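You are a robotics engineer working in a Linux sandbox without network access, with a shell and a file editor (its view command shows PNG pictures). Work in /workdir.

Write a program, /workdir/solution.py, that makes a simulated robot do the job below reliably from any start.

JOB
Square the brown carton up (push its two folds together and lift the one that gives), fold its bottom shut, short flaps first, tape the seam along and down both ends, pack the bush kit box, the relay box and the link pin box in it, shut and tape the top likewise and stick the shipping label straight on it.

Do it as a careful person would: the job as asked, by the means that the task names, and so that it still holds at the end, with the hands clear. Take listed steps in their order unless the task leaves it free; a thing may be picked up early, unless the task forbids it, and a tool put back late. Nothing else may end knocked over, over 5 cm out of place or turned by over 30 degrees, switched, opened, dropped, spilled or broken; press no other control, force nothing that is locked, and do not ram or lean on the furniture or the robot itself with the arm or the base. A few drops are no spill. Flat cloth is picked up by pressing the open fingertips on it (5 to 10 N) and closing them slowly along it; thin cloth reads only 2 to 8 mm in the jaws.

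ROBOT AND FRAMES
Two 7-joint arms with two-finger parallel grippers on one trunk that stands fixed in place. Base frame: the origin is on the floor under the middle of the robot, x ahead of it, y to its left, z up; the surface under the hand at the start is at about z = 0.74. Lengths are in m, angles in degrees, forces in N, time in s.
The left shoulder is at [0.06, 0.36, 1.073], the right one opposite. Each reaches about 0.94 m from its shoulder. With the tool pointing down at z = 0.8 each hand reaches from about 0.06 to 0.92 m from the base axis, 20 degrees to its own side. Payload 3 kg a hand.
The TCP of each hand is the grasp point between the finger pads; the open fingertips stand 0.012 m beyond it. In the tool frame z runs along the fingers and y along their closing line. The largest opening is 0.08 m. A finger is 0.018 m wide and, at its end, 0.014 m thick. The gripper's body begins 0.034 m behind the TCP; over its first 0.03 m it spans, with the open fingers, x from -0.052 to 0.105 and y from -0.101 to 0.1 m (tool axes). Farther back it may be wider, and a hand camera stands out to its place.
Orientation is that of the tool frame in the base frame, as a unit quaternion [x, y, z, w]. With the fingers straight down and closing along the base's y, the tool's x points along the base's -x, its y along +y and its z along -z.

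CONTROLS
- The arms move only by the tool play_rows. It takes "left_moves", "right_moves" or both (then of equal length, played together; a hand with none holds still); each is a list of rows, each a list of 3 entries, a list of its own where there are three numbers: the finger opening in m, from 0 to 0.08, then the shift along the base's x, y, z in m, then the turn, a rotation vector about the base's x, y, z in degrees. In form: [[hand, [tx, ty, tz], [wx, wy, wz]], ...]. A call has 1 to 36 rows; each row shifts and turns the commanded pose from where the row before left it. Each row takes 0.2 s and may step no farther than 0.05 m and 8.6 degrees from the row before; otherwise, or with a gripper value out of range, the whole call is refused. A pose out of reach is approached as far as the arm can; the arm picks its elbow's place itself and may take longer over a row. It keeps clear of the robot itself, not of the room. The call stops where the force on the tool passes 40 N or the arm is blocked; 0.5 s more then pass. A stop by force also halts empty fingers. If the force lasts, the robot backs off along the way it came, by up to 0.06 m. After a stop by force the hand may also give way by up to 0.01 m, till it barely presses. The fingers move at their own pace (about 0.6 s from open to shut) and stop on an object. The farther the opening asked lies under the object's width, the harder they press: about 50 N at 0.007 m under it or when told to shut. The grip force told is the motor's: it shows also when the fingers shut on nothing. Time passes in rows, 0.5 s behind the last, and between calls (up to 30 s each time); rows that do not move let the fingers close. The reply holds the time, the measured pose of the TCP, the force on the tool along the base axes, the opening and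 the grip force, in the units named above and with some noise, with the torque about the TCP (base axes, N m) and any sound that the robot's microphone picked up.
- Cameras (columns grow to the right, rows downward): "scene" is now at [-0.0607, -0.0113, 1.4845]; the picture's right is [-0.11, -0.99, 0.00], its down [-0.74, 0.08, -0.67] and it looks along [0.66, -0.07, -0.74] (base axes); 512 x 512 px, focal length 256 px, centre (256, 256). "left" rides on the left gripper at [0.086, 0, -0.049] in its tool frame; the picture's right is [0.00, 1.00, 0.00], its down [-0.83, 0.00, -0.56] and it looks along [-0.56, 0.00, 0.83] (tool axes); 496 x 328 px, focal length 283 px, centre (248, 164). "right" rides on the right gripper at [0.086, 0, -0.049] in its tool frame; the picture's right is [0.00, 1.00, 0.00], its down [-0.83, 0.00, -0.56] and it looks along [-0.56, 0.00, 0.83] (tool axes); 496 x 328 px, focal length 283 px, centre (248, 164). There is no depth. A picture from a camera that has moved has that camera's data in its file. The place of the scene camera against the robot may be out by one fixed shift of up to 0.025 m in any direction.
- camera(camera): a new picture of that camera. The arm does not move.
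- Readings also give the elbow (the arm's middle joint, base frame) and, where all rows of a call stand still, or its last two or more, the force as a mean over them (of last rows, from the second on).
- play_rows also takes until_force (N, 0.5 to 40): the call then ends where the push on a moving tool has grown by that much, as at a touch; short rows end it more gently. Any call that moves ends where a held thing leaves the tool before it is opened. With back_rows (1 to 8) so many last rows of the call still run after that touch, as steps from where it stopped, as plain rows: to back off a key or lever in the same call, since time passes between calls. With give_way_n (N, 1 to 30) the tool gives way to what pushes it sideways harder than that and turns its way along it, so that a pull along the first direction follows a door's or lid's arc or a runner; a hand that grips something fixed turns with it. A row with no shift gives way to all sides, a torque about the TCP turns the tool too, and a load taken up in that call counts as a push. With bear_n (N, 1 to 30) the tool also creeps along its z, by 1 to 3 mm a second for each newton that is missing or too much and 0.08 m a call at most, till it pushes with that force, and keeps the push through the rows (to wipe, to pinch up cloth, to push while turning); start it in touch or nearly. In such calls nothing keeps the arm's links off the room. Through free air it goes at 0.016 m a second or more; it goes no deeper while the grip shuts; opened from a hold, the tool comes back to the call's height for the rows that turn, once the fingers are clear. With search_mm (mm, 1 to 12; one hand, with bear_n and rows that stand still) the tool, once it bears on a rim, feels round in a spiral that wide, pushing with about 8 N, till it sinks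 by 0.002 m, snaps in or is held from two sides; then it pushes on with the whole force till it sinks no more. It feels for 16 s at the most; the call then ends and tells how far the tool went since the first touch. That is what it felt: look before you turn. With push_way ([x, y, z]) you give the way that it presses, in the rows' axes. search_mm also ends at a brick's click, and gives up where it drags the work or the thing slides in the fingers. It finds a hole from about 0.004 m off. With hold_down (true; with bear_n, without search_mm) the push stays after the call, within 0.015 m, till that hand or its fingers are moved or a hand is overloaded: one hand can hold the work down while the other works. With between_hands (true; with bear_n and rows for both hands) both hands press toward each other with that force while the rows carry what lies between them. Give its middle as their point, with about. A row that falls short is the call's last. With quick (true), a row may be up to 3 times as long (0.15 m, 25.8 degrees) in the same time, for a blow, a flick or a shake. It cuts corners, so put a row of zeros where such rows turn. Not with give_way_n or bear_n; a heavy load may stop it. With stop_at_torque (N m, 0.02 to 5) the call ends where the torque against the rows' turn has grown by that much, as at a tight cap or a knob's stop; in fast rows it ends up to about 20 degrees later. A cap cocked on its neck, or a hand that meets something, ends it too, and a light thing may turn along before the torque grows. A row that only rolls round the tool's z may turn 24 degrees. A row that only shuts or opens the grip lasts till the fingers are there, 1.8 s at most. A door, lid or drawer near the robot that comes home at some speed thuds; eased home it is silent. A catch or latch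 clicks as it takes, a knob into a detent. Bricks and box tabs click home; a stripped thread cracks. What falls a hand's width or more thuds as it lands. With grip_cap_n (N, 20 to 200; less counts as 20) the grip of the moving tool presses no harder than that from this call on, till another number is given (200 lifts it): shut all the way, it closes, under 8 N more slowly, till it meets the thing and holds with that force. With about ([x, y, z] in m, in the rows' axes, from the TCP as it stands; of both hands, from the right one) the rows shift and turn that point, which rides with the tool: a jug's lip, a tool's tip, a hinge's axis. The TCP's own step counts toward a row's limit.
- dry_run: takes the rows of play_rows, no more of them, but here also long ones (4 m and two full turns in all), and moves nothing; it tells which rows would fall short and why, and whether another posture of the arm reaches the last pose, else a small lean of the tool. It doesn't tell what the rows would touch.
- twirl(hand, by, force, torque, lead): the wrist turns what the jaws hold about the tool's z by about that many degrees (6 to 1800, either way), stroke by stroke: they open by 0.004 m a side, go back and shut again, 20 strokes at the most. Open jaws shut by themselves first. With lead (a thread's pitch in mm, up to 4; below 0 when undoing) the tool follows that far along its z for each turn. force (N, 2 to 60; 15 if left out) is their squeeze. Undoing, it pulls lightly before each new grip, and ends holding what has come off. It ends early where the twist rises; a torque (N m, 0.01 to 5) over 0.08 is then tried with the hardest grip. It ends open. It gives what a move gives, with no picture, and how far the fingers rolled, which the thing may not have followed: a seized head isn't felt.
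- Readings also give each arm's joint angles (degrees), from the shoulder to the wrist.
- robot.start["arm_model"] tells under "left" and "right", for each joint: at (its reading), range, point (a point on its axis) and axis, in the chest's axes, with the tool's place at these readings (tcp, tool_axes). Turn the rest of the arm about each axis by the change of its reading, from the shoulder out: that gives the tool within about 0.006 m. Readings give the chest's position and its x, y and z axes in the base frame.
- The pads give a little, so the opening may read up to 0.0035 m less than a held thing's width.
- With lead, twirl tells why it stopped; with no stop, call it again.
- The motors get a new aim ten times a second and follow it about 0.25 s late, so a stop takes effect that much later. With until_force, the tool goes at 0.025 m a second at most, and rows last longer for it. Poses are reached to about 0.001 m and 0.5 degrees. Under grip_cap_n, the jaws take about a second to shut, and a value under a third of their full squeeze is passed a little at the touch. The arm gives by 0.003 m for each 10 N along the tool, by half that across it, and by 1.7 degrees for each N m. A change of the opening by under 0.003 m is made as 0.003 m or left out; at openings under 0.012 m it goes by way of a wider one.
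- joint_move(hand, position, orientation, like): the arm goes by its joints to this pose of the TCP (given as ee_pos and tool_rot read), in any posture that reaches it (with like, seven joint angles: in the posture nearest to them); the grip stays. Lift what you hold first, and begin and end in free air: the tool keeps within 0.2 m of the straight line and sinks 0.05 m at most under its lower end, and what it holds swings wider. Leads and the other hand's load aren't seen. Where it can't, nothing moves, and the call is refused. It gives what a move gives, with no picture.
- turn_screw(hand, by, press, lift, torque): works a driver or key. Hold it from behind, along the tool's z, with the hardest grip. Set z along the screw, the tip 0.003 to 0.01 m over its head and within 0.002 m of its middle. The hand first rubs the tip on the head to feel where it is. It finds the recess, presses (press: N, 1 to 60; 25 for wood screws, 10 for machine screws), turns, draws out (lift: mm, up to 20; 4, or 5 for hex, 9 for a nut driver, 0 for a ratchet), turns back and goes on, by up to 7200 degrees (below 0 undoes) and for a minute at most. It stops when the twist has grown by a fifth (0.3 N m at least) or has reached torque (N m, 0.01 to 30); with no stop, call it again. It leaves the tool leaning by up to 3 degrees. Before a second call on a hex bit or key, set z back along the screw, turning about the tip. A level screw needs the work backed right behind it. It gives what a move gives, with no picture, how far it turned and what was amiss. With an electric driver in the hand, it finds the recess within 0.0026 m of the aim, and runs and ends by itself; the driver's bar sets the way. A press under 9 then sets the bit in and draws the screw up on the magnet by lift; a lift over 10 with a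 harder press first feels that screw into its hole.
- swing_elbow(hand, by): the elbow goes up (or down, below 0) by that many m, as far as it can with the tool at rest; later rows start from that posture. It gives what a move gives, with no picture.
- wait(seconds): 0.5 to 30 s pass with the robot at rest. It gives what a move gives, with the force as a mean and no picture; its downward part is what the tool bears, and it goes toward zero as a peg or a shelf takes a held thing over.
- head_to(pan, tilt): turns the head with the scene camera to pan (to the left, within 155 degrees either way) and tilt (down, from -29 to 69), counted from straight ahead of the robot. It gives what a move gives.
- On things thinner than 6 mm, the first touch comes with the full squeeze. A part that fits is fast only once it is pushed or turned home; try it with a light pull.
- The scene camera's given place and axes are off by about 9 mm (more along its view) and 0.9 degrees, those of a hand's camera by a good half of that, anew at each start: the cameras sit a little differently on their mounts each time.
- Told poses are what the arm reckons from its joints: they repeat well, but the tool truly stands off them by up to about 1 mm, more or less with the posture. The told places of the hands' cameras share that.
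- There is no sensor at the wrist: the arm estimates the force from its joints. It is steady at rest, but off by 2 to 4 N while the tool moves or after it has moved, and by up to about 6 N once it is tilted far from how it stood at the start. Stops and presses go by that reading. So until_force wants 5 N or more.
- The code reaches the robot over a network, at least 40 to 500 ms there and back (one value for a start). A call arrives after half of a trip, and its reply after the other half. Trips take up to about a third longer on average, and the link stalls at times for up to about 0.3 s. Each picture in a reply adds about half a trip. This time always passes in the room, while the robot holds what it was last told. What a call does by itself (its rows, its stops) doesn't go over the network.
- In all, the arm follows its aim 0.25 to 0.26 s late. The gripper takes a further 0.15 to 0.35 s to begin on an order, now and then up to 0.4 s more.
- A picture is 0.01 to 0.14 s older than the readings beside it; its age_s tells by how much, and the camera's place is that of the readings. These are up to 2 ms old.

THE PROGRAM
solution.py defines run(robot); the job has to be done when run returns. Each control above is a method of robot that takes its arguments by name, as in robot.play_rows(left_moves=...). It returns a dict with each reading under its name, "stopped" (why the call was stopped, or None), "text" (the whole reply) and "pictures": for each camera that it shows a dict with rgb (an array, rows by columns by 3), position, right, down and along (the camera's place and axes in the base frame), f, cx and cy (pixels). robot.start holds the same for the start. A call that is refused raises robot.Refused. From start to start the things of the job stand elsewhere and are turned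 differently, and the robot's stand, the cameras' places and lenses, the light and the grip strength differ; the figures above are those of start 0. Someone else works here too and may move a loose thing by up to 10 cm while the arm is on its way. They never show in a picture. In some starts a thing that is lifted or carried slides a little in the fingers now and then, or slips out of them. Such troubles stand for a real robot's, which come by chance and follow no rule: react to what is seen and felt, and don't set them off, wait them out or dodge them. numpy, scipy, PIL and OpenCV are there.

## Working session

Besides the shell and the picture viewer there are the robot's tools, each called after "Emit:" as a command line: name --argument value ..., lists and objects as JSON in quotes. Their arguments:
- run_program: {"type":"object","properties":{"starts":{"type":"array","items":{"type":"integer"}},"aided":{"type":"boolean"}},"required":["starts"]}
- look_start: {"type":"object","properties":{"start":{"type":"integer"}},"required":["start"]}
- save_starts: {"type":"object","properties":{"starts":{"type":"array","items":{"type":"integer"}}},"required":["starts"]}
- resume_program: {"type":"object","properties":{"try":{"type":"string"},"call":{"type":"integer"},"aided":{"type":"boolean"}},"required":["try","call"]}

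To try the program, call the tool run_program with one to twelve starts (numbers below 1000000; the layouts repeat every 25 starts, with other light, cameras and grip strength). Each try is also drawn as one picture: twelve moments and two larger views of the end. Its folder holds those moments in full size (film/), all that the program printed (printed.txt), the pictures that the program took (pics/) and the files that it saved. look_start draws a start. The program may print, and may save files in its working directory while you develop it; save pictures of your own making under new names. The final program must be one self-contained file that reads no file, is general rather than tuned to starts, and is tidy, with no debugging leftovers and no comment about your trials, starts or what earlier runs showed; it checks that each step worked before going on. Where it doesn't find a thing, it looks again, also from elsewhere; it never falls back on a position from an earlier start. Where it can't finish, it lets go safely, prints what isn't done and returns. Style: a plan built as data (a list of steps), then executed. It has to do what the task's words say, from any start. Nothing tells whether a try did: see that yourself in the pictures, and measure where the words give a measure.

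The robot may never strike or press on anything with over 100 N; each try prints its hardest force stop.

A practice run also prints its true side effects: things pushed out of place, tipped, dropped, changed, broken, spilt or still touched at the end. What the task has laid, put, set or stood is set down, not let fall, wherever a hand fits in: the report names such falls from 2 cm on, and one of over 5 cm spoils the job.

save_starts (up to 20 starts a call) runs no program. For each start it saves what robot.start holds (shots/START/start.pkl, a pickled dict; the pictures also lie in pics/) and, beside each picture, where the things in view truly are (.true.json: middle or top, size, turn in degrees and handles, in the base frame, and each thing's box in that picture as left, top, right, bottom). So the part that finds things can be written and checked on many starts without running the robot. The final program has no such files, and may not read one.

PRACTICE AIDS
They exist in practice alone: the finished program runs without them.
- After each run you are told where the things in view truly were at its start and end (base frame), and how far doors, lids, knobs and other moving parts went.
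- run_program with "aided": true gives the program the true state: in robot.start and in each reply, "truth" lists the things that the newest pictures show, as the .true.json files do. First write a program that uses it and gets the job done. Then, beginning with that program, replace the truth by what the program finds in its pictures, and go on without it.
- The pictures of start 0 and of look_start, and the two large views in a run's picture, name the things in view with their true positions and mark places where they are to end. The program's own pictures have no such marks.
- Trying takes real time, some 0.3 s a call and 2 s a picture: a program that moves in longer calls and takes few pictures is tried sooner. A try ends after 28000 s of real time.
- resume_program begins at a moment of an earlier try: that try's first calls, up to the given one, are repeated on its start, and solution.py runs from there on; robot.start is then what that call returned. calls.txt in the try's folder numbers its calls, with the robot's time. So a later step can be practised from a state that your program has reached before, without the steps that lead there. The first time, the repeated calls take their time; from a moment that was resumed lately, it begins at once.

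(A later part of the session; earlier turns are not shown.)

Emit:
run_program --starts '[6,18,20,10,11,13,14,15]' --aided true

```text
start 6: the program ran to its end; ended at 1153 s after 536 calls; force stops 0; side effects: none; picture: runs/093_start6/film.png
truly, at the start (base frame, m): brown carton middle [0.705, -0.018, 0.742], turned -108.0 degrees; bush kit box middle [0.62, -0.328, 0.758], turned 90.0 degrees; brown carton inside top [0.662, -0.004, 0.818], turned -108.0 degrees; relay box middle [0.757, 0.19, 0.758], turned 26.0 degrees; link pin box middle [0.892, 0.073, 0.755], turned -82.0 degrees; shipping label middle [0.873, -0.231, 0.815], turned -65.0 degrees; brown carton right bottom flap middle [0.566, -0.167, 0.744], turned to -0.0 degrees (shut 90.0, open 0.0); brown carton left bottom flap middle [0.635, 0.042, 0.748], turned to 0.0 degrees (shut 90.0, open 0.0); brown carton back bottom flap middle [0.574, -0.133, 0.751], turned to 0.0 degrees (shut 90.0, open 0.0); red tape gun middle [0.8, 0.335, 0.769], turned -4.0 degrees; brown carton left wall middle [0.716, 0.016, 0.748], turned to 2.0 degrees (shut 90.0, open 0.0); brown carton front bottom flap middle [0.62, 0.01, 0.742], turned to 0.0 degrees (shut 90.0, open 0.0); brown carton right wall middle [0.647, -0.194, 0.744], turned to 2.0 degrees (shut 90.0, open 0.0); brown carton back wall middle [0.658, -0.16, 0.751], turned to 178.0 degrees (shut 90.0, open 0.0); brown carton left top flap middle [0.796, -0.011, 0.748], turned to 0.0 degrees (shut 90.0, open 0.0); brown carton front top flap middle [0.789, -0.045, 0.742], turned to 0.0 degrees (shut 90.0, open 0.0)
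truly, at the end (base frame, m): brown carton middle [0.693, -0.037, 0.792], turned -155.0 degrees; shipping label middle [0.643, 0.062, 0.845], turned -64.0 degrees
truly, parts that move: brown carton right bottom flap turns from 90 (shut) to 0 (open) degrees: -0 at the start, -0 to 92.6 on the way, 89.7 at the end; brown carton left bottom flap turns from 90 (shut) to 0 (open) degrees: 0 at the start, 0 to 94.5 on the way, 89.7 at the end; brown carton back bottom flap turns from 90 (shut) to 0 (open) degrees: 0 at the start, -5.2 to 90.3 on the way, 90 at the end; brown carton left wall turns from 90 (shut) to 0 (open) degrees: 2 at the start, 2 to 122.5 on the way, 89.6 at the end; brown carton front bottom flap turns from 90 (shut) to 0 (open) degrees: 0 at the start, -5 to 90.3 on the way, 90 at the end; brown carton right wall turns from 90 (shut) to 0 (open) degrees: 2 at the start, 2 to 91.3 on the way, 89.6 at the end; brown carton back wall turns from 90 (shut) to 0 (open) degrees: 178 at the start, 57.5 to 178 on the way, 90.4 at the end; brown carton left top flap turns from 90 (shut) to 0 (open) degrees: 0 at the start, -1.1 to 94.3 on the way, 89.9 at the end

start 18: the program ran to its end; ended at 1184 s after 579 calls; force stops 3, the hardest at 50 N; side effects: none; picture: runs/093_start18/film.png
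truly, at the start (base frame, m): brown carton middle [0.735, 0.095, 0.742], turned -98.0 degrees; bush kit box middle [0.62, -0.25, 0.758], turned -70.0 degrees; brown carton inside top [0.691, 0.102, 0.818], turned -98.0 degrees; relay box middle [0.595, 0.285, 0.758], turned -153.0 degrees; link pin box middle [0.801, 0.281, 0.755], turned -6.0 degrees; shipping label middle [0.711, -0.248, 0.815], turned -92.0 degrees; label feeder middle [0.737, -0.249, 0.777], turned -92.0 degrees; brown carton right bottom flap middle [0.625, -0.076, 0.744], turned to -0.0 degrees (shut 90.0, open 0.0); brown carton back bottom flap middle [0.626, -0.041, 0.751], turned to 0.0 degrees (shut 90.0, open 0.0); brown carton left bottom flap middle [0.656, 0.142, 0.748], turned to 0.0 degrees (shut 90.0, open 0.0); brown carton right wall middle [0.709, -0.088, 0.744], turned to 2.0 degrees (shut 90.0, open 0.0); brown carton front bottom flap middle [0.647, 0.108, 0.742], turned to 0.0 degrees (shut 90.0, open 0.0); red tape gun middle [0.769, 0.461, 0.769], turned -5.0 degrees; brown carton back wall middle [0.714, -0.053, 0.751], turned to 178.0 degrees (shut 90.0, open 0.0); brown carton left wall middle [0.74, 0.13, 0.748], turned to 2.0 degrees (shut 90.0, open 0.0); brown carton back top flap middle [0.802, -0.066, 0.751], turned to 0.0 degrees (shut 90.0, open 0.0)
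truly, at the end (base frame, m): brown carton middle [0.681, 0.028, 0.792], turned -156.0 degrees; shipping label middle [0.636, 0.128, 0.845], turned -66.0 degrees; brown carton back top flap middle [0.64, 0.136, 0.843], turned to 90.3 degrees (shut 90.0, open 0.0); brown carton back wall middle [0.625, 0.171, 0.792], turned to 87.6 degrees (shut 90.0, open 0.0); red tape gun middle [0.769, 0.46, 0.769], turned -6.0 degrees
truly, parts that move: brown carton right bottom flap turns from 90 (shut) to 0 (open) degrees: -0 at the start, -0 to 93.3 on the way, 89.7 at the end; brown carton back bottom flap turns from 90 (shut) to 0 (open) degrees: 0 at the start, -1.5 to 90.3 on the way, 90 at the end; brown carton left bottom flap turns from 90 (shut) to 0 (open) degrees: 0 at the start, 0 to 94.3 on the way, 89.7 at the end; brown carton right wall turns from 90 (shut) to 0 (open) degrees: 2 at the start, 2 to 98.7 on the way, 92.4 at the end; brown carton front bottom flap turns from 90 (shut) to 0 (open) degrees: 0 at the start, -1.5 to 90.3 on the way, 90 at the end; brown carton back wall turns from 90 (shut) to 0 (open) degrees: 178 at the start, 45 to 178 on the way, 87.6 at the end; brown carton left wall turns from 90 (shut) to 0 (open) degrees: 2 at the start, 2 to 135 on the way, 92.4 at the end; brown carton back top flap turns from 90 (shut) to 0 (open) degrees: 0 at the start, -45.9 to 90.3 on the way, 90.3 at the end

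start 20: the program ran to its end; ended at 813 s after 349 calls; force stops 0; side effects: none; picture: runs/093_start20/film.png
truly, at the start (base frame, m): brown carton middle [0.711, 0.078, 0.742], turned -94.0 degrees; bush kit box middle [0.697, -0.305, 0.758], turned -158.0 degrees; brown carton inside top [0.666, 0.081, 0.818], turned -94.0 degrees; relay box middle [0.923, 0.153, 0.758], turned -22.0 degrees; link pin box middle [0.62, 0.323, 0.755], turned -124.0 degrees; shipping label middle [0.874, -0.145, 0.815], turned -121.0 degrees; brown carton right bottom flap middle [0.613, -0.101, 0.744], turned to -0.0 degrees (shut 90.0, open 0.0); brown carton back bottom flap middle [0.611, -0.065, 0.751], turned to 0.0 degrees (shut 90.0, open 0.0); brown carton back wall middle [0.7, -0.072, 0.751], turned to 178.0 degrees (shut 90.0, open 0.0); brown carton back top flap middle [0.788, -0.078, 0.751], turned to 0.0 degrees (shut 90.0, open 0.0); brown carton left bottom flap middle [0.628, 0.119, 0.748], turned to 0.0 degrees (shut 90.0, open 0.0); brown carton front bottom flap middle [0.622, 0.084, 0.742], turned to 0.0 degrees (shut 90.0, open 0.0); label feeder middle [0.896, -0.159, 0.777], turned -121.0 degrees; brown carton left wall middle [0.713, 0.113, 0.748], turned to 2.0 degrees (shut 90.0, open 0.0)
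truly, at the end (base frame, m): brown carton middle [0.629, 0.115, 0.792], turned 0.0 degrees; bush kit box middle [0.661, -0.508, 0.758], turned -90.0 degrees; brown carton inside top [0.629, 0.039, 0.748], turned 0.0 degrees; relay box middle [0.943, 0.063, 0.758], turned -26.0 degrees; link pin box middle [0.66, 0.585, 0.755], turned -90.0 degrees; shipping label middle [0.874, -0.145, 0.815], turned -121.0 degrees; brown carton front top flap middle [0.629, 0.143, 0.87], turned to -45.8 degrees (shut 90.0, open 0.0); brown carton back top flap middle [0.627, -0.066, 0.87], turned to -45.8 degrees (shut 90.0, open 0.0); brown carton left top flap middle [0.516, 0.039, 0.877], turned to 0.0 degrees (shut 90.0, open 0.0); brown carton back wall middle [0.627, -0.038, 0.792], turned to 89.4 degrees (shut 90.0, open 0.0); brown carton right top flap middle [0.741, 0.038, 0.877], turned to -1.0 degrees (shut 90.0, open 0.0); brown carton left wall middle [0.516, 0.039, 0.792], turned to 90.6 degrees (shut 90.0, open 0.0); brown carton left bottom flap middle [0.554, 0.038, 0.746], turned to 89.9 degrees (shut 90.0, open 0.0); brown carton front bottom flap middle [0.629, 0.077, 0.742], turned to 90.2 degrees (shut 90.0, open 0.0); brown carton back bottom flap middle [0.627, 0.0, 0.742], turned to 90.2 degrees (shut 90.0, open 0.0); brown carton right wall middle [0.74, 0.038, 0.792], turned to 90.6 degrees (shut 90.0, open 0.0)
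truly, parts that move: brown carton right bottom flap turns from 90 (shut) to 0 (open) degrees: -0 at the start, -0 to 93.2 on the way, 89.9 at the end; brown carton back bottom flap turns from 90 (shut) to 0 (open) degrees: 0 at the start, -1.8 to 90.3 on the way, 90.2 at the end; brown carton back wall turns from 90 (shut) to 0 (open) degrees: 178 at the start, 45 to 178 on the way, 89.4 at the end; brown carton back top flap turns from 90 (shut) to 0 (open) degrees: 0 at the start, -45.8 to 2.8 on the way, -45.8 at the end; brown carton left bottom flap turns from 90 (shut) to 0 (open) degrees: 0 at the start, 0 to 94.5 on the way, 89.9 at the end; brown carton front bottom flap turns from 90 (shut) to 0 (open) degrees: 0 at the start, -1.7 to 90.3 on the way, 90.2 at the end; brown carton left wall turns from 90 (shut) to 0 (open) degrees: 2 at the start, 2 to 135 on the way, 90.6 at the end; brown carton left top flap turns from 90 (shut) to 0 (open) degrees: 0 at the start, 0 to 0 on the way, 0 at the end

start 10: the program ran to its end; ended at 1131 s after 511 calls; force stops 0; side effects: none; picture: runs/093_start10/film.png
truly, at the start (base frame, m): bush kit box middle [0.65, -0.236, 0.758], turned -101.0 degrees; brown carton inside top [0.669, 0.137, 0.818], turned -101.0 degrees; relay box middle [0.551, 0.264, 0.758], turned -89.0 degrees; link pin box middle [0.85, 0.27, 0.755], turned -7.0 degrees; shipping label middle [0.884, -0.195, 0.815], turned -68.0 degrees; brown carton left bottom flap middle [0.636, 0.178, 0.748], turned to 0.0 degrees (shut 90.0, open 0.0); brown carton front bottom flap middle [0.625, 0.145, 0.742], turned to 0.0 degrees (shut 90.0, open 0.0); brown carton left wall middle [0.719, 0.163, 0.748], turned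 to 2.0 degrees (shut 90.0, open 0.0); brown carton right wall middle [0.679, -0.054, 0.744], turned to 2.0 degrees (shut 90.0, open 0.0); brown carton right top flap middle [0.763, -0.069, 0.744], turned to -0.0 degrees (shut 90.0, open 0.0); brown carton back bottom flap middle [0.598, -0.003, 0.751], turned to 0.0 degrees (shut 90.0, open 0.0); brown carton back wall middle [0.685, -0.019, 0.751], turned to 178.0 degrees (shut 90.0, open 0.0); brown carton back top flap middle [0.773, -0.035, 0.751], turned to 0.0 degrees (shut 90.0, open 0.0); label feeder middle [0.908, -0.185, 0.777], turned -68.0 degrees; red tape gun middle [0.717, 0.443, 0.769], turned 4.0 degrees; brown carton left top flap middle [0.803, 0.147, 0.748], turned to 0.0 degrees (shut 90.0, open 0.0)
truly, at the end (base frame, m): brown carton middle [0.639, 0.106, 0.792], turned 0.0 degrees; bush kit box middle [0.64, 0.056, 0.778], turned -89.0 degrees; brown carton inside top [0.64, 0.03, 0.748], turned 0.0 degrees; relay box middle [0.645, -0.013, 0.762], turned -180.0 degrees; link pin box middle [0.699, 0.631, 0.755], turned -90.0 degrees; shipping label middle [0.884, -0.195, 0.815], turned -68.0 degrees; brown carton back top flap middle [0.638, -0.075, 0.87], turned to -46.0 degrees (shut 90.0, open 0.0); brown carton front top flap middle [0.639, 0.134, 0.87], turned to -45.5 degrees (shut 90.0, open 0.0); brown carton left top flap middle [0.528, 0.028, 0.877], turned to 1.3 degrees (shut 90.0, open 0.0); brown carton back wall middle [0.638, -0.047, 0.792], turned to 89.2 degrees (shut 90.0, open 0.0); brown carton right top flap middle [0.751, 0.03, 0.877], turned to 0.0 degrees (shut 90.0, open 0.0); brown carton left wall middle [0.527, 0.028, 0.792], turned to 90.8 degrees (shut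 90.0, open 0.0); brown carton left bottom flap middle [0.565, 0.028, 0.746], turned to 89.8 degrees (shut 90.0, open 0.0); brown carton back bottom flap middle [0.638, -0.009, 0.742], turned to 90.1 degrees (shut 90.0, open 0.0); brown carton front bottom flap middle [0.639, 0.068, 0.742], turned to 90.1 degrees (shut 90.0, open 0.0); brown carton right wall middle [0.751, 0.03, 0.792], turned to 90.8 degrees (shut 90.0, open 0.0)
truly, parts that move: brown carton left bottom flap turns from 90 (shut) to 0 (open) degrees: 0 at the start, 0 to 94.3 on the way, 89.8 at the end; brown carton front bottom flap turns from 90 (shut) to 0 (open) degrees: 0 at the start, 0 to 90.3 on the way, 90.1 at the end; brown carton left wall turns from 90 (shut) to 0 (open) degrees: 2 at the start, 2 to 135 on the way, 90.8 at the end; brown carton right wall turns from 90 (shut) to 0 (open) degrees: 2 at the start, 2 to 135 on the way, 90.8 at the end; brown carton right top flap turns from 90 (shut) to 0 (open) degrees: -0 at the start, -0 to -0 on the way, 0 at the end; brown carton back bottom flap turns from 90 (shut) to 0 (open) degrees: 0 at the start, -0.3 to 90.3 on the way, 90.1 at the end; brown carton back wall turns from 90 (shut) to 0 (open) degrees: 178 at the start, 45 to 178 on the way, 89.2 at the end; brown carton back top flap turns from 90 (shut) to 0 (open) degrees: 0 at the start, -46 to 2.8 on the way, -46 at the end

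start 11: the program ran to its end; ended at 1417 s after 677 calls; force stops 3, the hardest at 56 N; side effects: parcel on the floor; parcel bushes on the floor; parcel relay on the floor; parcel pins on the floor; picture: runs/093_start11/film.png
truly, at the start (base frame, m): bush kit box middle [0.699, -0.332, 0.758], turned -84.0 degrees; brown carton inside top [0.692, 0.015, 0.818], turned -102.0 degrees; relay box middle [0.581, 0.205, 0.758], turned 148.0 degrees; link pin box middle [0.75, 0.209, 0.755], turned -11.0 degrees; shipping label middle [0.881, -0.242, 0.815], turned -116.0 degrees; brown carton left bottom flap middle [0.66, 0.058, 0.748], turned to 0.0 degrees (shut 90.0, open 0.0); brown carton right bottom flap middle [0.613, -0.158, 0.744], turned to -0.0 degrees (shut 90.0, open 0.0); brown carton front bottom flap middle [0.649, 0.024, 0.742], turned to 0.0 degrees (shut 90.0, open 0.0); brown carton back bottom flap middle [0.617, -0.122, 0.751], turned to 0.0 degrees (shut 90.0, open 0.0); brown carton left wall middle [0.743, 0.039, 0.748], turned to 2.0 degrees (shut 90.0, open 0.0); brown carton back wall middle [0.704, -0.141, 0.751], turned to 178.0 degrees (shut 90.0, open 0.0); red tape gun middle [0.742, 0.353, 0.769], turned -4.0 degrees; brown carton back top flap middle [0.791, -0.16, 0.751], turned to 0.0 degrees (shut 90.0, open 0.0); brown carton left top flap middle [0.826, 0.021, 0.748], turned to 0.0 degrees (shut 90.0, open 0.0)
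truly, at the end (base frame, m): brown carton inside top [0.271, -0.067, 0.145], turned -10.0 degrees; shipping label middle [0.668, -0.063, 0.74], turned 38.0 degrees; red tape gun middle [0.739, 0.353, 0.769], turned -3.0 degrees
truly, parts that move: brown carton left bottom flap turns from 90 (shut) to 0 (open) degrees: 0 at the start, 0 to 94.6 on the way, 89.7 at the end; brown carton right bottom flap turns from 90 (shut) to 0 (open) degrees: -0 at the start, -0 to 93.2 on the way, 89.7 at the end; brown carton front bottom flap turns from 90 (shut) to 0 (open) degrees: 0 at the start, 0 to 90.3 on the way, 90 at the end; brown carton back bottom flap turns from 90 (shut) to 0 (open) degrees: 0 at the start, -1 to 90.3 on the way, 89.7 at the end; brown carton left wall turns from 90 (shut) to 0 (open) degrees: 2 at the start, 2 to 135 on the way, 88.8 at the end; brown carton back wall turns from 90 (shut) to 0 (open) degrees: 178 at the start, 45 to 178 on the way, 91.2 at the end; brown carton back top flap turns from 90 (shut) to 0 (open) degrees: 0 at the start, -46.2 to 90.3 on the way, 90.2 at the end; brown carton left top flap turns from 90 (shut) to 0 (open) degrees: 0 at the start, -0.2 to 93.8 on the way, 90 at the end

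start 13: the program ran to its end; ended at 1134 s after 510 calls; force stops 0; side effects: none; picture: runs/093_start13/film.png
truly, at the start (base frame, m): bush kit box middle [0.722, -0.299, 0.758], turned 111.0 degrees; brown carton inside top [0.681, 0.097, 0.818], turned -106.0 degrees; relay box middle [0.819, 0.281, 0.758], turned 160.0 degrees; link pin box middle [0.698, 0.282, 0.755], turned 19.0 degrees; shipping label middle [0.841, -0.257, 0.815], turned -106.0 degrees; brown carton right bottom flap middle [0.59, -0.069, 0.744], turned to -0.0 degrees (shut 90.0, open 0.0); brown carton back bottom flap middle [0.596, -0.034, 0.751], turned to 0.0 degrees (shut 90.0, open 0.0); brown carton right wall middle [0.671, -0.093, 0.744], turned to 2.0 degrees (shut 90.0, open 0.0); brown carton left bottom flap middle [0.652, 0.142, 0.748], turned to 0.0 degrees (shut 90.0, open 0.0); brown carton back wall middle [0.681, -0.06, 0.751], turned to 178.0 degrees (shut 90.0, open 0.0); brown carton front bottom flap middle [0.638, 0.109, 0.742], turned to 0.0 degrees (shut 90.0, open 0.0); brown carton right top flap middle [0.752, -0.117, 0.744], turned to -0.0 degrees (shut 90.0, open 0.0); brown carton back top flap middle [0.766, -0.085, 0.751], turned to 0.0 degrees (shut 90.0, open 0.0); brown carton left wall middle [0.733, 0.118, 0.748], turned to 2.0 degrees (shut 90.0, open 0.0); label feeder middle [0.866, -0.264, 0.777], turned -106.0 degrees; brown carton left top flap middle [0.815, 0.094, 0.748], turned to 0.0 degrees (shut 90.0, open 0.0)
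truly, at the end (base frame, m): brown carton middle [0.694, -0.04, 0.792], turned -155.0 degrees; shipping label middle [0.644, 0.059, 0.845], turned -65.0 degrees
truly, parts that move: brown carton right bottom flap turns from 90 (shut) to 0 (open) degrees: -0 at the start, -0 to 93.1 on the way, 89.7 at the end; brown carton back bottom flap turns from 90 (shut) to 0 (open) degrees: 0 at the start, -1.5 to 90.3 on the way, 90 at the end; brown carton right wall turns from 90 (shut) to 0 (open) degrees: 2 at the start, 2 to 135 on the way, 91 at the end; brown carton left bottom flap turns from 90 (shut) to 0 (open) degrees: 0 at the start, 0 to 95.2 on the way, 89.7 at the end; brown carton back wall turns from 90 (shut) to 0 (open) degrees: 178 at the start, 45 to 178 on the way, 89 at the end; brown carton front bottom flap turns from 90 (shut) to 0 (open) degrees: 0 at the start, -1.5 to 90.3 on the way, 90 at the end; brown carton right top flap turns from 90 (shut) to 0 (open) degrees: -0 at the start, -0 to 94.2 on the way, 89.9 at the end; brown carton back top flap turns from 90 (shut) to 0 (open) degrees: 0 at the start, -46.2 to 90.3 on the way, 90.3 at the end

start 14: the program ran to its end; ended at 1059 s after 498 calls; force stops 7, the hardest at 47 N; side effects: none; picture: runs/093_start14/film.png
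truly, at the start (base frame, m): bush kit box middle [0.631, -0.22, 0.758], turned 0.0 degrees; brown carton inside top [0.665, 0.096, 0.818], turned -94.0 degrees; relay box middle [0.64, 0.273, 0.758], turned -93.0 degrees; link pin box middle [0.842, 0.286, 0.755], turned -177.0 degrees; shipping label middle [0.748, -0.279, 0.815], turned -71.0 degrees; brown carton back wall middle [0.698, -0.056, 0.751], turned to 178.0 degrees (shut 90.0, open 0.0); label feeder middle [0.772, -0.27, 0.777], turned -71.0 degrees; brown carton back bottom flap middle [0.61, -0.05, 0.751], turned to 0.0 degrees (shut 90.0, open 0.0); brown carton back top flap middle [0.787, -0.063, 0.751], turned to 0.0 degrees (shut 90.0, open 0.0); brown carton left bottom flap middle [0.627, 0.134, 0.748], turned to 0.0 degrees (shut 90.0, open 0.0); brown carton front bottom flap middle [0.62, 0.099, 0.742], turned to 0.0 degrees (shut 90.0, open 0.0); brown carton left wall middle [0.712, 0.128, 0.748], turned to 2.0 degrees (shut 90.0, open 0.0); brown carton front top flap middle [0.798, 0.087, 0.742], turned to 0.0 degrees (shut 90.0, open 0.0); brown carton left top flap middle [0.796, 0.122, 0.748], turned to 0.0 degrees (shut 90.0, open 0.0); red tape gun middle [0.801, 0.457, 0.769], turned -8.0 degrees
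truly, at the end (base frame, m): brown carton middle [0.695, -0.034, 0.792], turned -154.0 degrees; relay box middle [0.636, 0.081, 0.762], turned 26.0 degrees; link pin box middle [0.667, 0.018, 0.794], turned -63.0 degrees; shipping label middle [0.748, -0.279, 0.815], turned -71.0 degrees; brown carton back top flap middle [0.633, 0.089, 0.878], turned to 23.6 degrees (shut 90.0, open 0.0); brown carton front top flap middle [0.697, -0.04, 0.881], turned to -9.0 degrees (shut 90.0, open 0.0); brown carton right top flap middle [0.594, 0.002, 0.843], turned to 83.9 degrees (shut 90.0, open 0.0); brown carton left top flap middle [0.727, 0.067, 0.844], turned to 82.1 degrees (shut 90.0, open 0.0); brown carton back wall middle [0.626, 0.103, 0.792], turned to 90.5 degrees (shut 90.0, open 0.0); brown carton right wall middle [0.56, -0.015, 0.792], turned to 89.5 degrees (shut 90.0, open 0.0); brown carton left wall middle [0.761, 0.084, 0.792], turned to 89.5 degrees (shut 90.0, open 0.0); label feeder middle [0.772, -0.27, 0.777], turned -71.0 degrees; brown carton left bottom flap middle [0.727, 0.067, 0.745], turned to 89.7 degrees (shut 90.0, open 0.0)
truly, parts that move: brown carton back wall turns from 90 (shut) to 0 (open) degrees: 178 at the start, 45 to 178 on the way, 90.5 at the end; brown carton back bottom flap turns from 90 (shut) to 0 (open) degrees: 0 at the start, -1.4 to 90.3 on the way, 90 at the end; brown carton back top flap turns from 90 (shut) to 0 (open) degrees: 0 at the start, -45.5 to 49.2 on the way, 23.6 at the end; brown carton left bottom flap turns from 90 (shut) to 0 (open) degrees: 0 at the start, 0 to 95.1 on the way, 89.7 at the end; brown carton front bottom flap turns from 90 (shut) to 0 (open) degrees: 0 at the start, -1.4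 to 90.3 on the way, 90 at the end; brown carton left wall turns from 90 (shut) to 0 (open) degrees: 2 at the start, 2 to 135 on the way, 89.5 at the end; brown carton front top flap turns from 90 (shut) to 0 (open) degrees: 0 at the start, -46 to 1.7 on the way, -9 at the end; brown carton left top flap turns from 90 (shut) to 0 (open) degrees: 0 at the start, 0 to 94.1 on the way, 82.1 at the end

start 15: the program ran to its end; ended at 1040 s after 505 calls; force stops 0; side effects: none; picture: runs/093_start15/film.png
truly, at the start (base frame, m): brown carton middle [0.677, 0.115, 0.742], turned -95.0 degrees; bush kit box middle [0.631, -0.258, 0.758], turned 77.0 degrees; brown carton inside top [0.632, 0.118, 0.818], turned -95.0 degrees; relay box middle [0.594, 0.298, 0.758], turned -57.0 degrees; link pin box middle [0.754, 0.306, 0.755], turned 160.0 degrees; shipping label middle [0.875, -0.231, 0.815], turned -105.0 degrees; brown carton left bottom flap middle [0.595, 0.157, 0.748], turned to 0.0 degrees (shut 90.0, open 0.0); brown carton left wall middle [0.68, 0.15, 0.748], turned to 2.0 degrees (shut 90.0, open 0.0); brown carton front bottom flap middle [0.588, 0.122, 0.742], turned to 0.0 degrees (shut 90.0, open 0.0); brown carton right bottom flap middle [0.576, -0.062, 0.744], turned to -0.0 degrees (shut 90.0, open 0.0); red tape gun middle [0.831, 0.428, 0.769], turned 4.0 degrees; brown carton left top flap middle [0.765, 0.142, 0.748], turned to 0.0 degrees (shut 90.0, open 0.0); brown carton right wall middle [0.661, -0.07, 0.744], turned to 2.0 degrees (shut 90.0, open 0.0); brown carton back bottom flap middle [0.576, -0.027, 0.751], turned to 0.0 degrees (shut 90.0, open 0.0); brown carton back wall middle [0.664, -0.035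, 0.751], turned to 178.0 degrees (shut 90.0, open 0.0); brown carton front top flap middle [0.765, 0.107, 0.742], turned to 0.0 degrees (shut 90.0, open 0.0)
truly, at the end (base frame, m): brown carton middle [0.684, -0.043, 0.792], turned -154.0 degrees; shipping label middle [0.647, 0.062, 0.845], turned -64.0 degrees
truly, parts that move: brown carton left bottom flap turns from 90 (shut) to 0 (open) degrees: 0 at the start, 0 to 94.7 on the way, 89.7 at the end; brown carton left wall turns from 90 (shut) to 0 (open) degrees: 2 at the start, 2 to 135 on the way, 90.9 at the end; brown carton front bottom flap turns from 90 (shut) to 0 (open) degrees: 0 at the start, -1.5 to 90.3 on the way, 90 at the end; brown carton right bottom flap turns from 90 (shut) to 0 (open) degrees: -0 at the start, -0 to 93.1 on the way, 89.7 at the end; brown carton left top flap turns from 90 (shut) to 0 (open) degrees: 0 at the start, -0.2 to 94.5 on the way, 90 at the end; brown carton right wall turns from 90 (shut) to 0 (open) degrees: 2 at the start, 2 to 135 on the way, 90.9 at the end; brown carton back bottom flap turns from 90 (shut) to 0 (open) degrees: 0 at the start, -1.5 to 90.3 on the way, 90 at the end; brown carton back wall turns from 90 (shut) to 0 (open) degrees: 178 at the start, 45 to 178 on the way, 89.1 at the end
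```

```bash
cd /workdir && tools/S 093 12 | cut -c1-170
```

```text
== 093_start10 site [0.66,0.03] table [0.525,0.7,-0.6] [1.0,0.048,-0.056]
  [9] press l 6:3.3/22.0 10:5.5/22.0 12:5.1/22.3 14:5.8/22.3 15:5.3/22.3 17:5.1/22.3 19:7.1/22.6 r [0,1,24] G46
  [14] held relay box [-8.1,-0.7,-9.5] [0.0,0.3] q0.80
  [14] #278 STOP row 22 (left hand): the arm was blocked (hand on something outside); the comman [2,-1,-1] [0,2,0]
  [16] TROUBLE #310 the link pin box is not in the fingers @ pack:1875,pick_up:1340
  [16] TROUBLE #344 the link pin box does not go down @ pack:1887,require:21
  [16] held link pin box [-1.9,1.4,-6.1] [0.0,-3.8] q0.91
  [16] TROUBLE #382 the link pin box does not go down @ pack:1887,require:21
  [16] held link pin box [-2.2,0.9,-6.0] [0.0,-3.0] q0.92
  [16] TROUBLE #420 the link pin box does not go down @ pack:1887,require:21
  [16] TROUBLE #458 the link pin box does not go down @ pack:1887,require:21
  [16] TROUBLE #496 the link pin box does not go down @ pack:1887,require:21
  [16] GAVE UP
  [16] end #511 t1130 real 1058
  tape .08 .15 .20 .15 | down 1 0 0 -1 8 28 63 3 64 3 62 -0 63 0 63 1 | [] | fits 14
== 093_start11 site [0.66,0.03] table [0.525,0.655,-0.65] [0.979,0.093,-0.061]
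  [16] held link pin box [-1.9,1.3,-5.8] [0.0,-3.5] q0.82
  [25] #486 STOP row 22 (right hand): the force on the tool passed its limit at 40 N (the readin [0,2,0] [-1,1,4]
  [25] TROUBLE #486 row 22 (right hand): the force on the tool passed its limit at 40 N (the readings are from after the stop);  @ lay_label:1931,go:276
  [25] #512 STOP row 1 (right hand): the force on the tool passed its limit at 56 N (the reading [-2,1,1] [-4,2,5]
  [25] TROUBLE #512 row 1 (right hand): the force on the tool passed its limit at 56 N (the readings are from after the stop);  @ lay_label:1927,take_label:1
  [25] #531 STOP row 1 (right hand): the force on the tool passed its limit at 52 N (the reading [-1,0,1] [-2,0,10]
  [25] TROUBLE #531 row 1 (right hand): the force on the tool passed its limit at 52 N (the readings are from after the stop);  @ lay_label:1927,take_label:1
  [25] #552 heard thud, thud
  [25] held held label [-11.2,2.9,1.1] [-0.7,-1.5] q0.85
  [26] TROUBLE #568 the label is not on the carton @ press_label:1944,inspect_label:1010
  [26] GAVE UP
  [26] end #677 t1416 real 1623
  tape .08 .16 .20 .16 .09 .16 .18 .16 | down -0 -0 4 -0 1 -2 29 0 | ['label #677 [-38,-135,-105] -84 0 [0.74, 0.741]'] | fits 323
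== 093_start13 site [0.66,0.03] table [0.53,0.7,-0.6] [0.981,-0.022,3.476]
  [16] held link pin box [-0.1,1.1,-4.3] [0.0,-6.1] q0.86
  [22] press l 6:-1.0/21.9 12:1.3/21.9 18:3.5/21.9 22:4.4/22.1 25:4.9/22.3 27:5.3/22.4 29:5.1/22.4 r [-4,2,24] G47
  [25] held held label [11.1,-0.2,1.6] [0.9,-1.8] q0.86
  [27] DONE
  [27] end #510 t1134 real 1184
  tape .08 .15 .19 .15 .07 .15 .19 .15 | down -0 1 0 0 -3 -4 30 0 | ['label #508 [-2,-3,0] -0 0 [0.844, 0.845]'] | fits 14
== 093_start14 site [0.65,0.04] table [0.525,0.7,-0.6] [0.977,0.065,-1.39]
  [4] #98 STOP row 9 (left hand): the force on the tool passed its limit at 40 N (the readings [-3,4,6] [0,-3,1]
  [16] held link pin box [-0.1,-0.6,-7.2] [0.0,-6.4] q0.82
  [21] #395 STOP row 6 (left hand): the force on the tool passed its limit at 47 N (the readings [-1,1,8] [0,-1,4]
  [21] TROUBLE #395 row 6 (left hand): the force on the tool passed its limit at 47 N (the readings are from after the stop);  @ fold_long_flaps:1690,go:276
  [21] #413 STOP row 6 (left hand): the force on the tool passed its limit at 42 N (the readings [2,0,9] [2,0,3]
  [21] TROUBLE #413 row 6 (left hand): the force on the tool passed its limit at 42 N (the readings are from after the stop);  @ fold_long_flaps:1690,go:276
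  [21] #431 STOP row 6 (left hand): the force on the tool passed its limit at 41 N (the readings [0,0,10] [1,0,3]
  [21] TROUBLE #431 row 6 (left hand): the force on the tool passed its limit at 41 N (the readings are from after the stop);  @ fold_long_flaps:1690,go:276
  [21] #449 STOP row 6 (left hand): the force on the tool passed its limit at 40 N (the readings [-1,2,6] [0,0,-1]
  [21] TROUBLE #449 row 6 (left hand): the force on the tool passed its limit at 40 N (the readings are from after the stop);  @ fold_long_flaps:1690,go:276
  [21] #467 STOP row 6 (left hand): the force on the tool passed its limit at 40 N (the readings [0,0,6] [0,-1,1]
  [21] GAVE UP
  [21] end #498 t1058 real 990
  tape .07 .15 .19 .16 | down -0 0 -0 0 -2 -3 30 | [] | fits 50
== 093_start15 site [0.66,0.03] table [0.525,0.7,-0.6] [1.012,0.043,0.917]
  [9] press l 6:0.4/21.9 12:4.3/21.9 15:5.2/22.2 17:5.2/22.2 19:5.8/22.5 20:4.4/22.5 23:5.5/22.5 r [1,1,23] G49
  [27] DONE
  [27] end #505 t1040 real 1127
  tape .08 .15 .17 .15 .08 .15 .17 .15 | down 0 0 0 0 1 -3 31 1 | ['label #503 [0,-3,0] -0 0 [0.844, 0.845]'] | fits 14
== 093_start18 site [0.64,0.1] table [0.53,0.7,-0.605] [0.959,-0.025,3.584]
  [16] held link pin box [-1.5,0.7,-9.3] [0.0,-5.7] q0.87
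  [21] #401 STOP row 6 (left hand): the force on the tool passed its limit at 48 N (the readings [-1,1,7] [3,-7,4]
  [21] TROUBLE #401 row 6 (left hand): the force on the tool passed its limit at 48 N (the readings are from after the stop);  @ fold_long_flaps:1690,go:276
  [21] #419 STOP row 6 (left hand): the force on the tool passed its limit at 50 N (the readings [1,2,6] [2,-4,1]
  [21] TROUBLE #419 row 6 (left hand): the force on the tool passed its limit at 50 N (the readings are from after the stop);  @ fold_long_flaps:1690,go:276
  [21] #437 STOP row 6 (left hand): the force on the tool passed its limit at 46 N (the readings [0,2,6] [3,-5,0]
  [21] TROUBLE #437 row 6 (left hand): the force on the tool passed its limit at 46 N (the readings are from after the stop);  @ fold_long_flaps:1690,go:276
  [25] held held label [12.2,2.7,0.6] [2.8,-0.9] q0.87
  [27] DONE
  [27] end #579 t1184 real 1245
  tape .08 .15 .21 .16 .07 .15 .20 .16 | down -0 1 0 0 -2 -4 30 0 | ['label #577 [-3,-2,0] 0 0 [0.845, 0.845]'] | fits 17
== 093_start20 site [0.66,0.04] table [0.525,0.705,-0.595] [1.02,0.075,0.347]
  [1] TROUBLE #49 the relay box is not in the fingers @ clear_boxes:1545,set_aside:1528
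  [14] TROUBLE #269 the relay box cannot be got at @ pack:1869,set_aside:1520
  [14] TROUBLE #283 the relay box cannot be got at @ pack:1869,set_aside:1520
  [14] TROUBLE #297 the relay box cannot be got at @ pack:1869,set_aside:1520
  [14] TROUBLE #311 the relay box cannot be got at @ pack:1869,set_aside:1520
  [14] TROUBLE #325 the relay box cannot be got at @ pack:1869,set_aside:1520
  [14] TROUBLE #339 the relay box cannot be got at @ pack:1869,set_aside:1520
  [14] GAVE UP
  [14] end #349 t813 real 826
  tape .09 .15 .17 .15 | down 0 -0 -0 | [] | fits 14
== 093_start6 site [0.66,0.03] table [0.525,0.6,-0.705] [1.021,0.028,-2.855]
  [9] press l 6:-0.9/22.0 12:0.3/22.0 18:3.9/22.1 21:5.7/22.3 23:5.9/22.3 24:5.5/22.4 26:6.0/22.5 r [-1,3,24] G52
  [16] held link pin box [-3.7,-0.0,-8.3] [0.0,-1.9] q0.97
  [25] held held label [8.9,3.6,0.2] [3.3,-0.8] q0.88
  [27] DONE
  [27] end #536 t1153 real 1240
  tape .07 .16 .17 .17 .07 .16 .17 .17 | down 0 0 9 -0 -4 -3 31 0 | ['label #534 [-1,-1,0] 1 0 [0.845, 0.845]'] | fits 31
```

```bash
cd /workdir; wc -l main/*; ls runs | tail -20; cat tools/B | head -60
```

```text
   361 main/a_base.py
   440 main/b_vision.py
   261 main/c_scene.py
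   232 main/d_poses.py
   128 main/dev.py
   730 main/e_job.py
  2152 total
088_start23
089_start18
089_start19
089_start21
089_start23
089_start6
089_start7
089_start8
089_start9
090_start8
091_start23
092_start21
093_start10
093_start11
093_start13
093_start14
093_start15
093_start18
093_start20
093_start6
#!/usr/bin/env python
"""B [last=N] [v=1,2] [tries=N] [from=RUN:STEP] [skip=..] [extra=file]: builds the development solution.py"""
import sys,base64,pickle,ast,glob
o=dict(a.split('=') for a in sys.argv[1:]); st=None
if 'from' in o:
    r,k=o['from'].split(':'); d=glob.glob(f'/workdir/runs/{r}*')[0]; raw=open(f'{d}/state{k}.pkl','rb').read(); st=base64.b64encode(raw)
    print('resume',d.split('/')[-1],'call',pickle.loads(raw)['n'],'| calls.txt:',open(d+'/calls.txt').read().strip().split('\n')[-1][:60])
src=''.join(open(f'/workdir/main/{f}.py').read() for f in('a_base','b_vision','c_scene','d_poses','e_job','dev'))
src+=f"\nSTATE={st!r}\nLAST={o.get('last',99)}\nVERBOSE=[{o.get('v','')}]\nTRACE=[{o.get('t','')}]\nSKIP=[{o.get('skip','')}]\nTRIES={o.get('tries',4)}\n"+(open(o['extra']).read() if 'extra' in o else '')
ast.parse(src); open('/workdir/solution.py','w').write(src)
```

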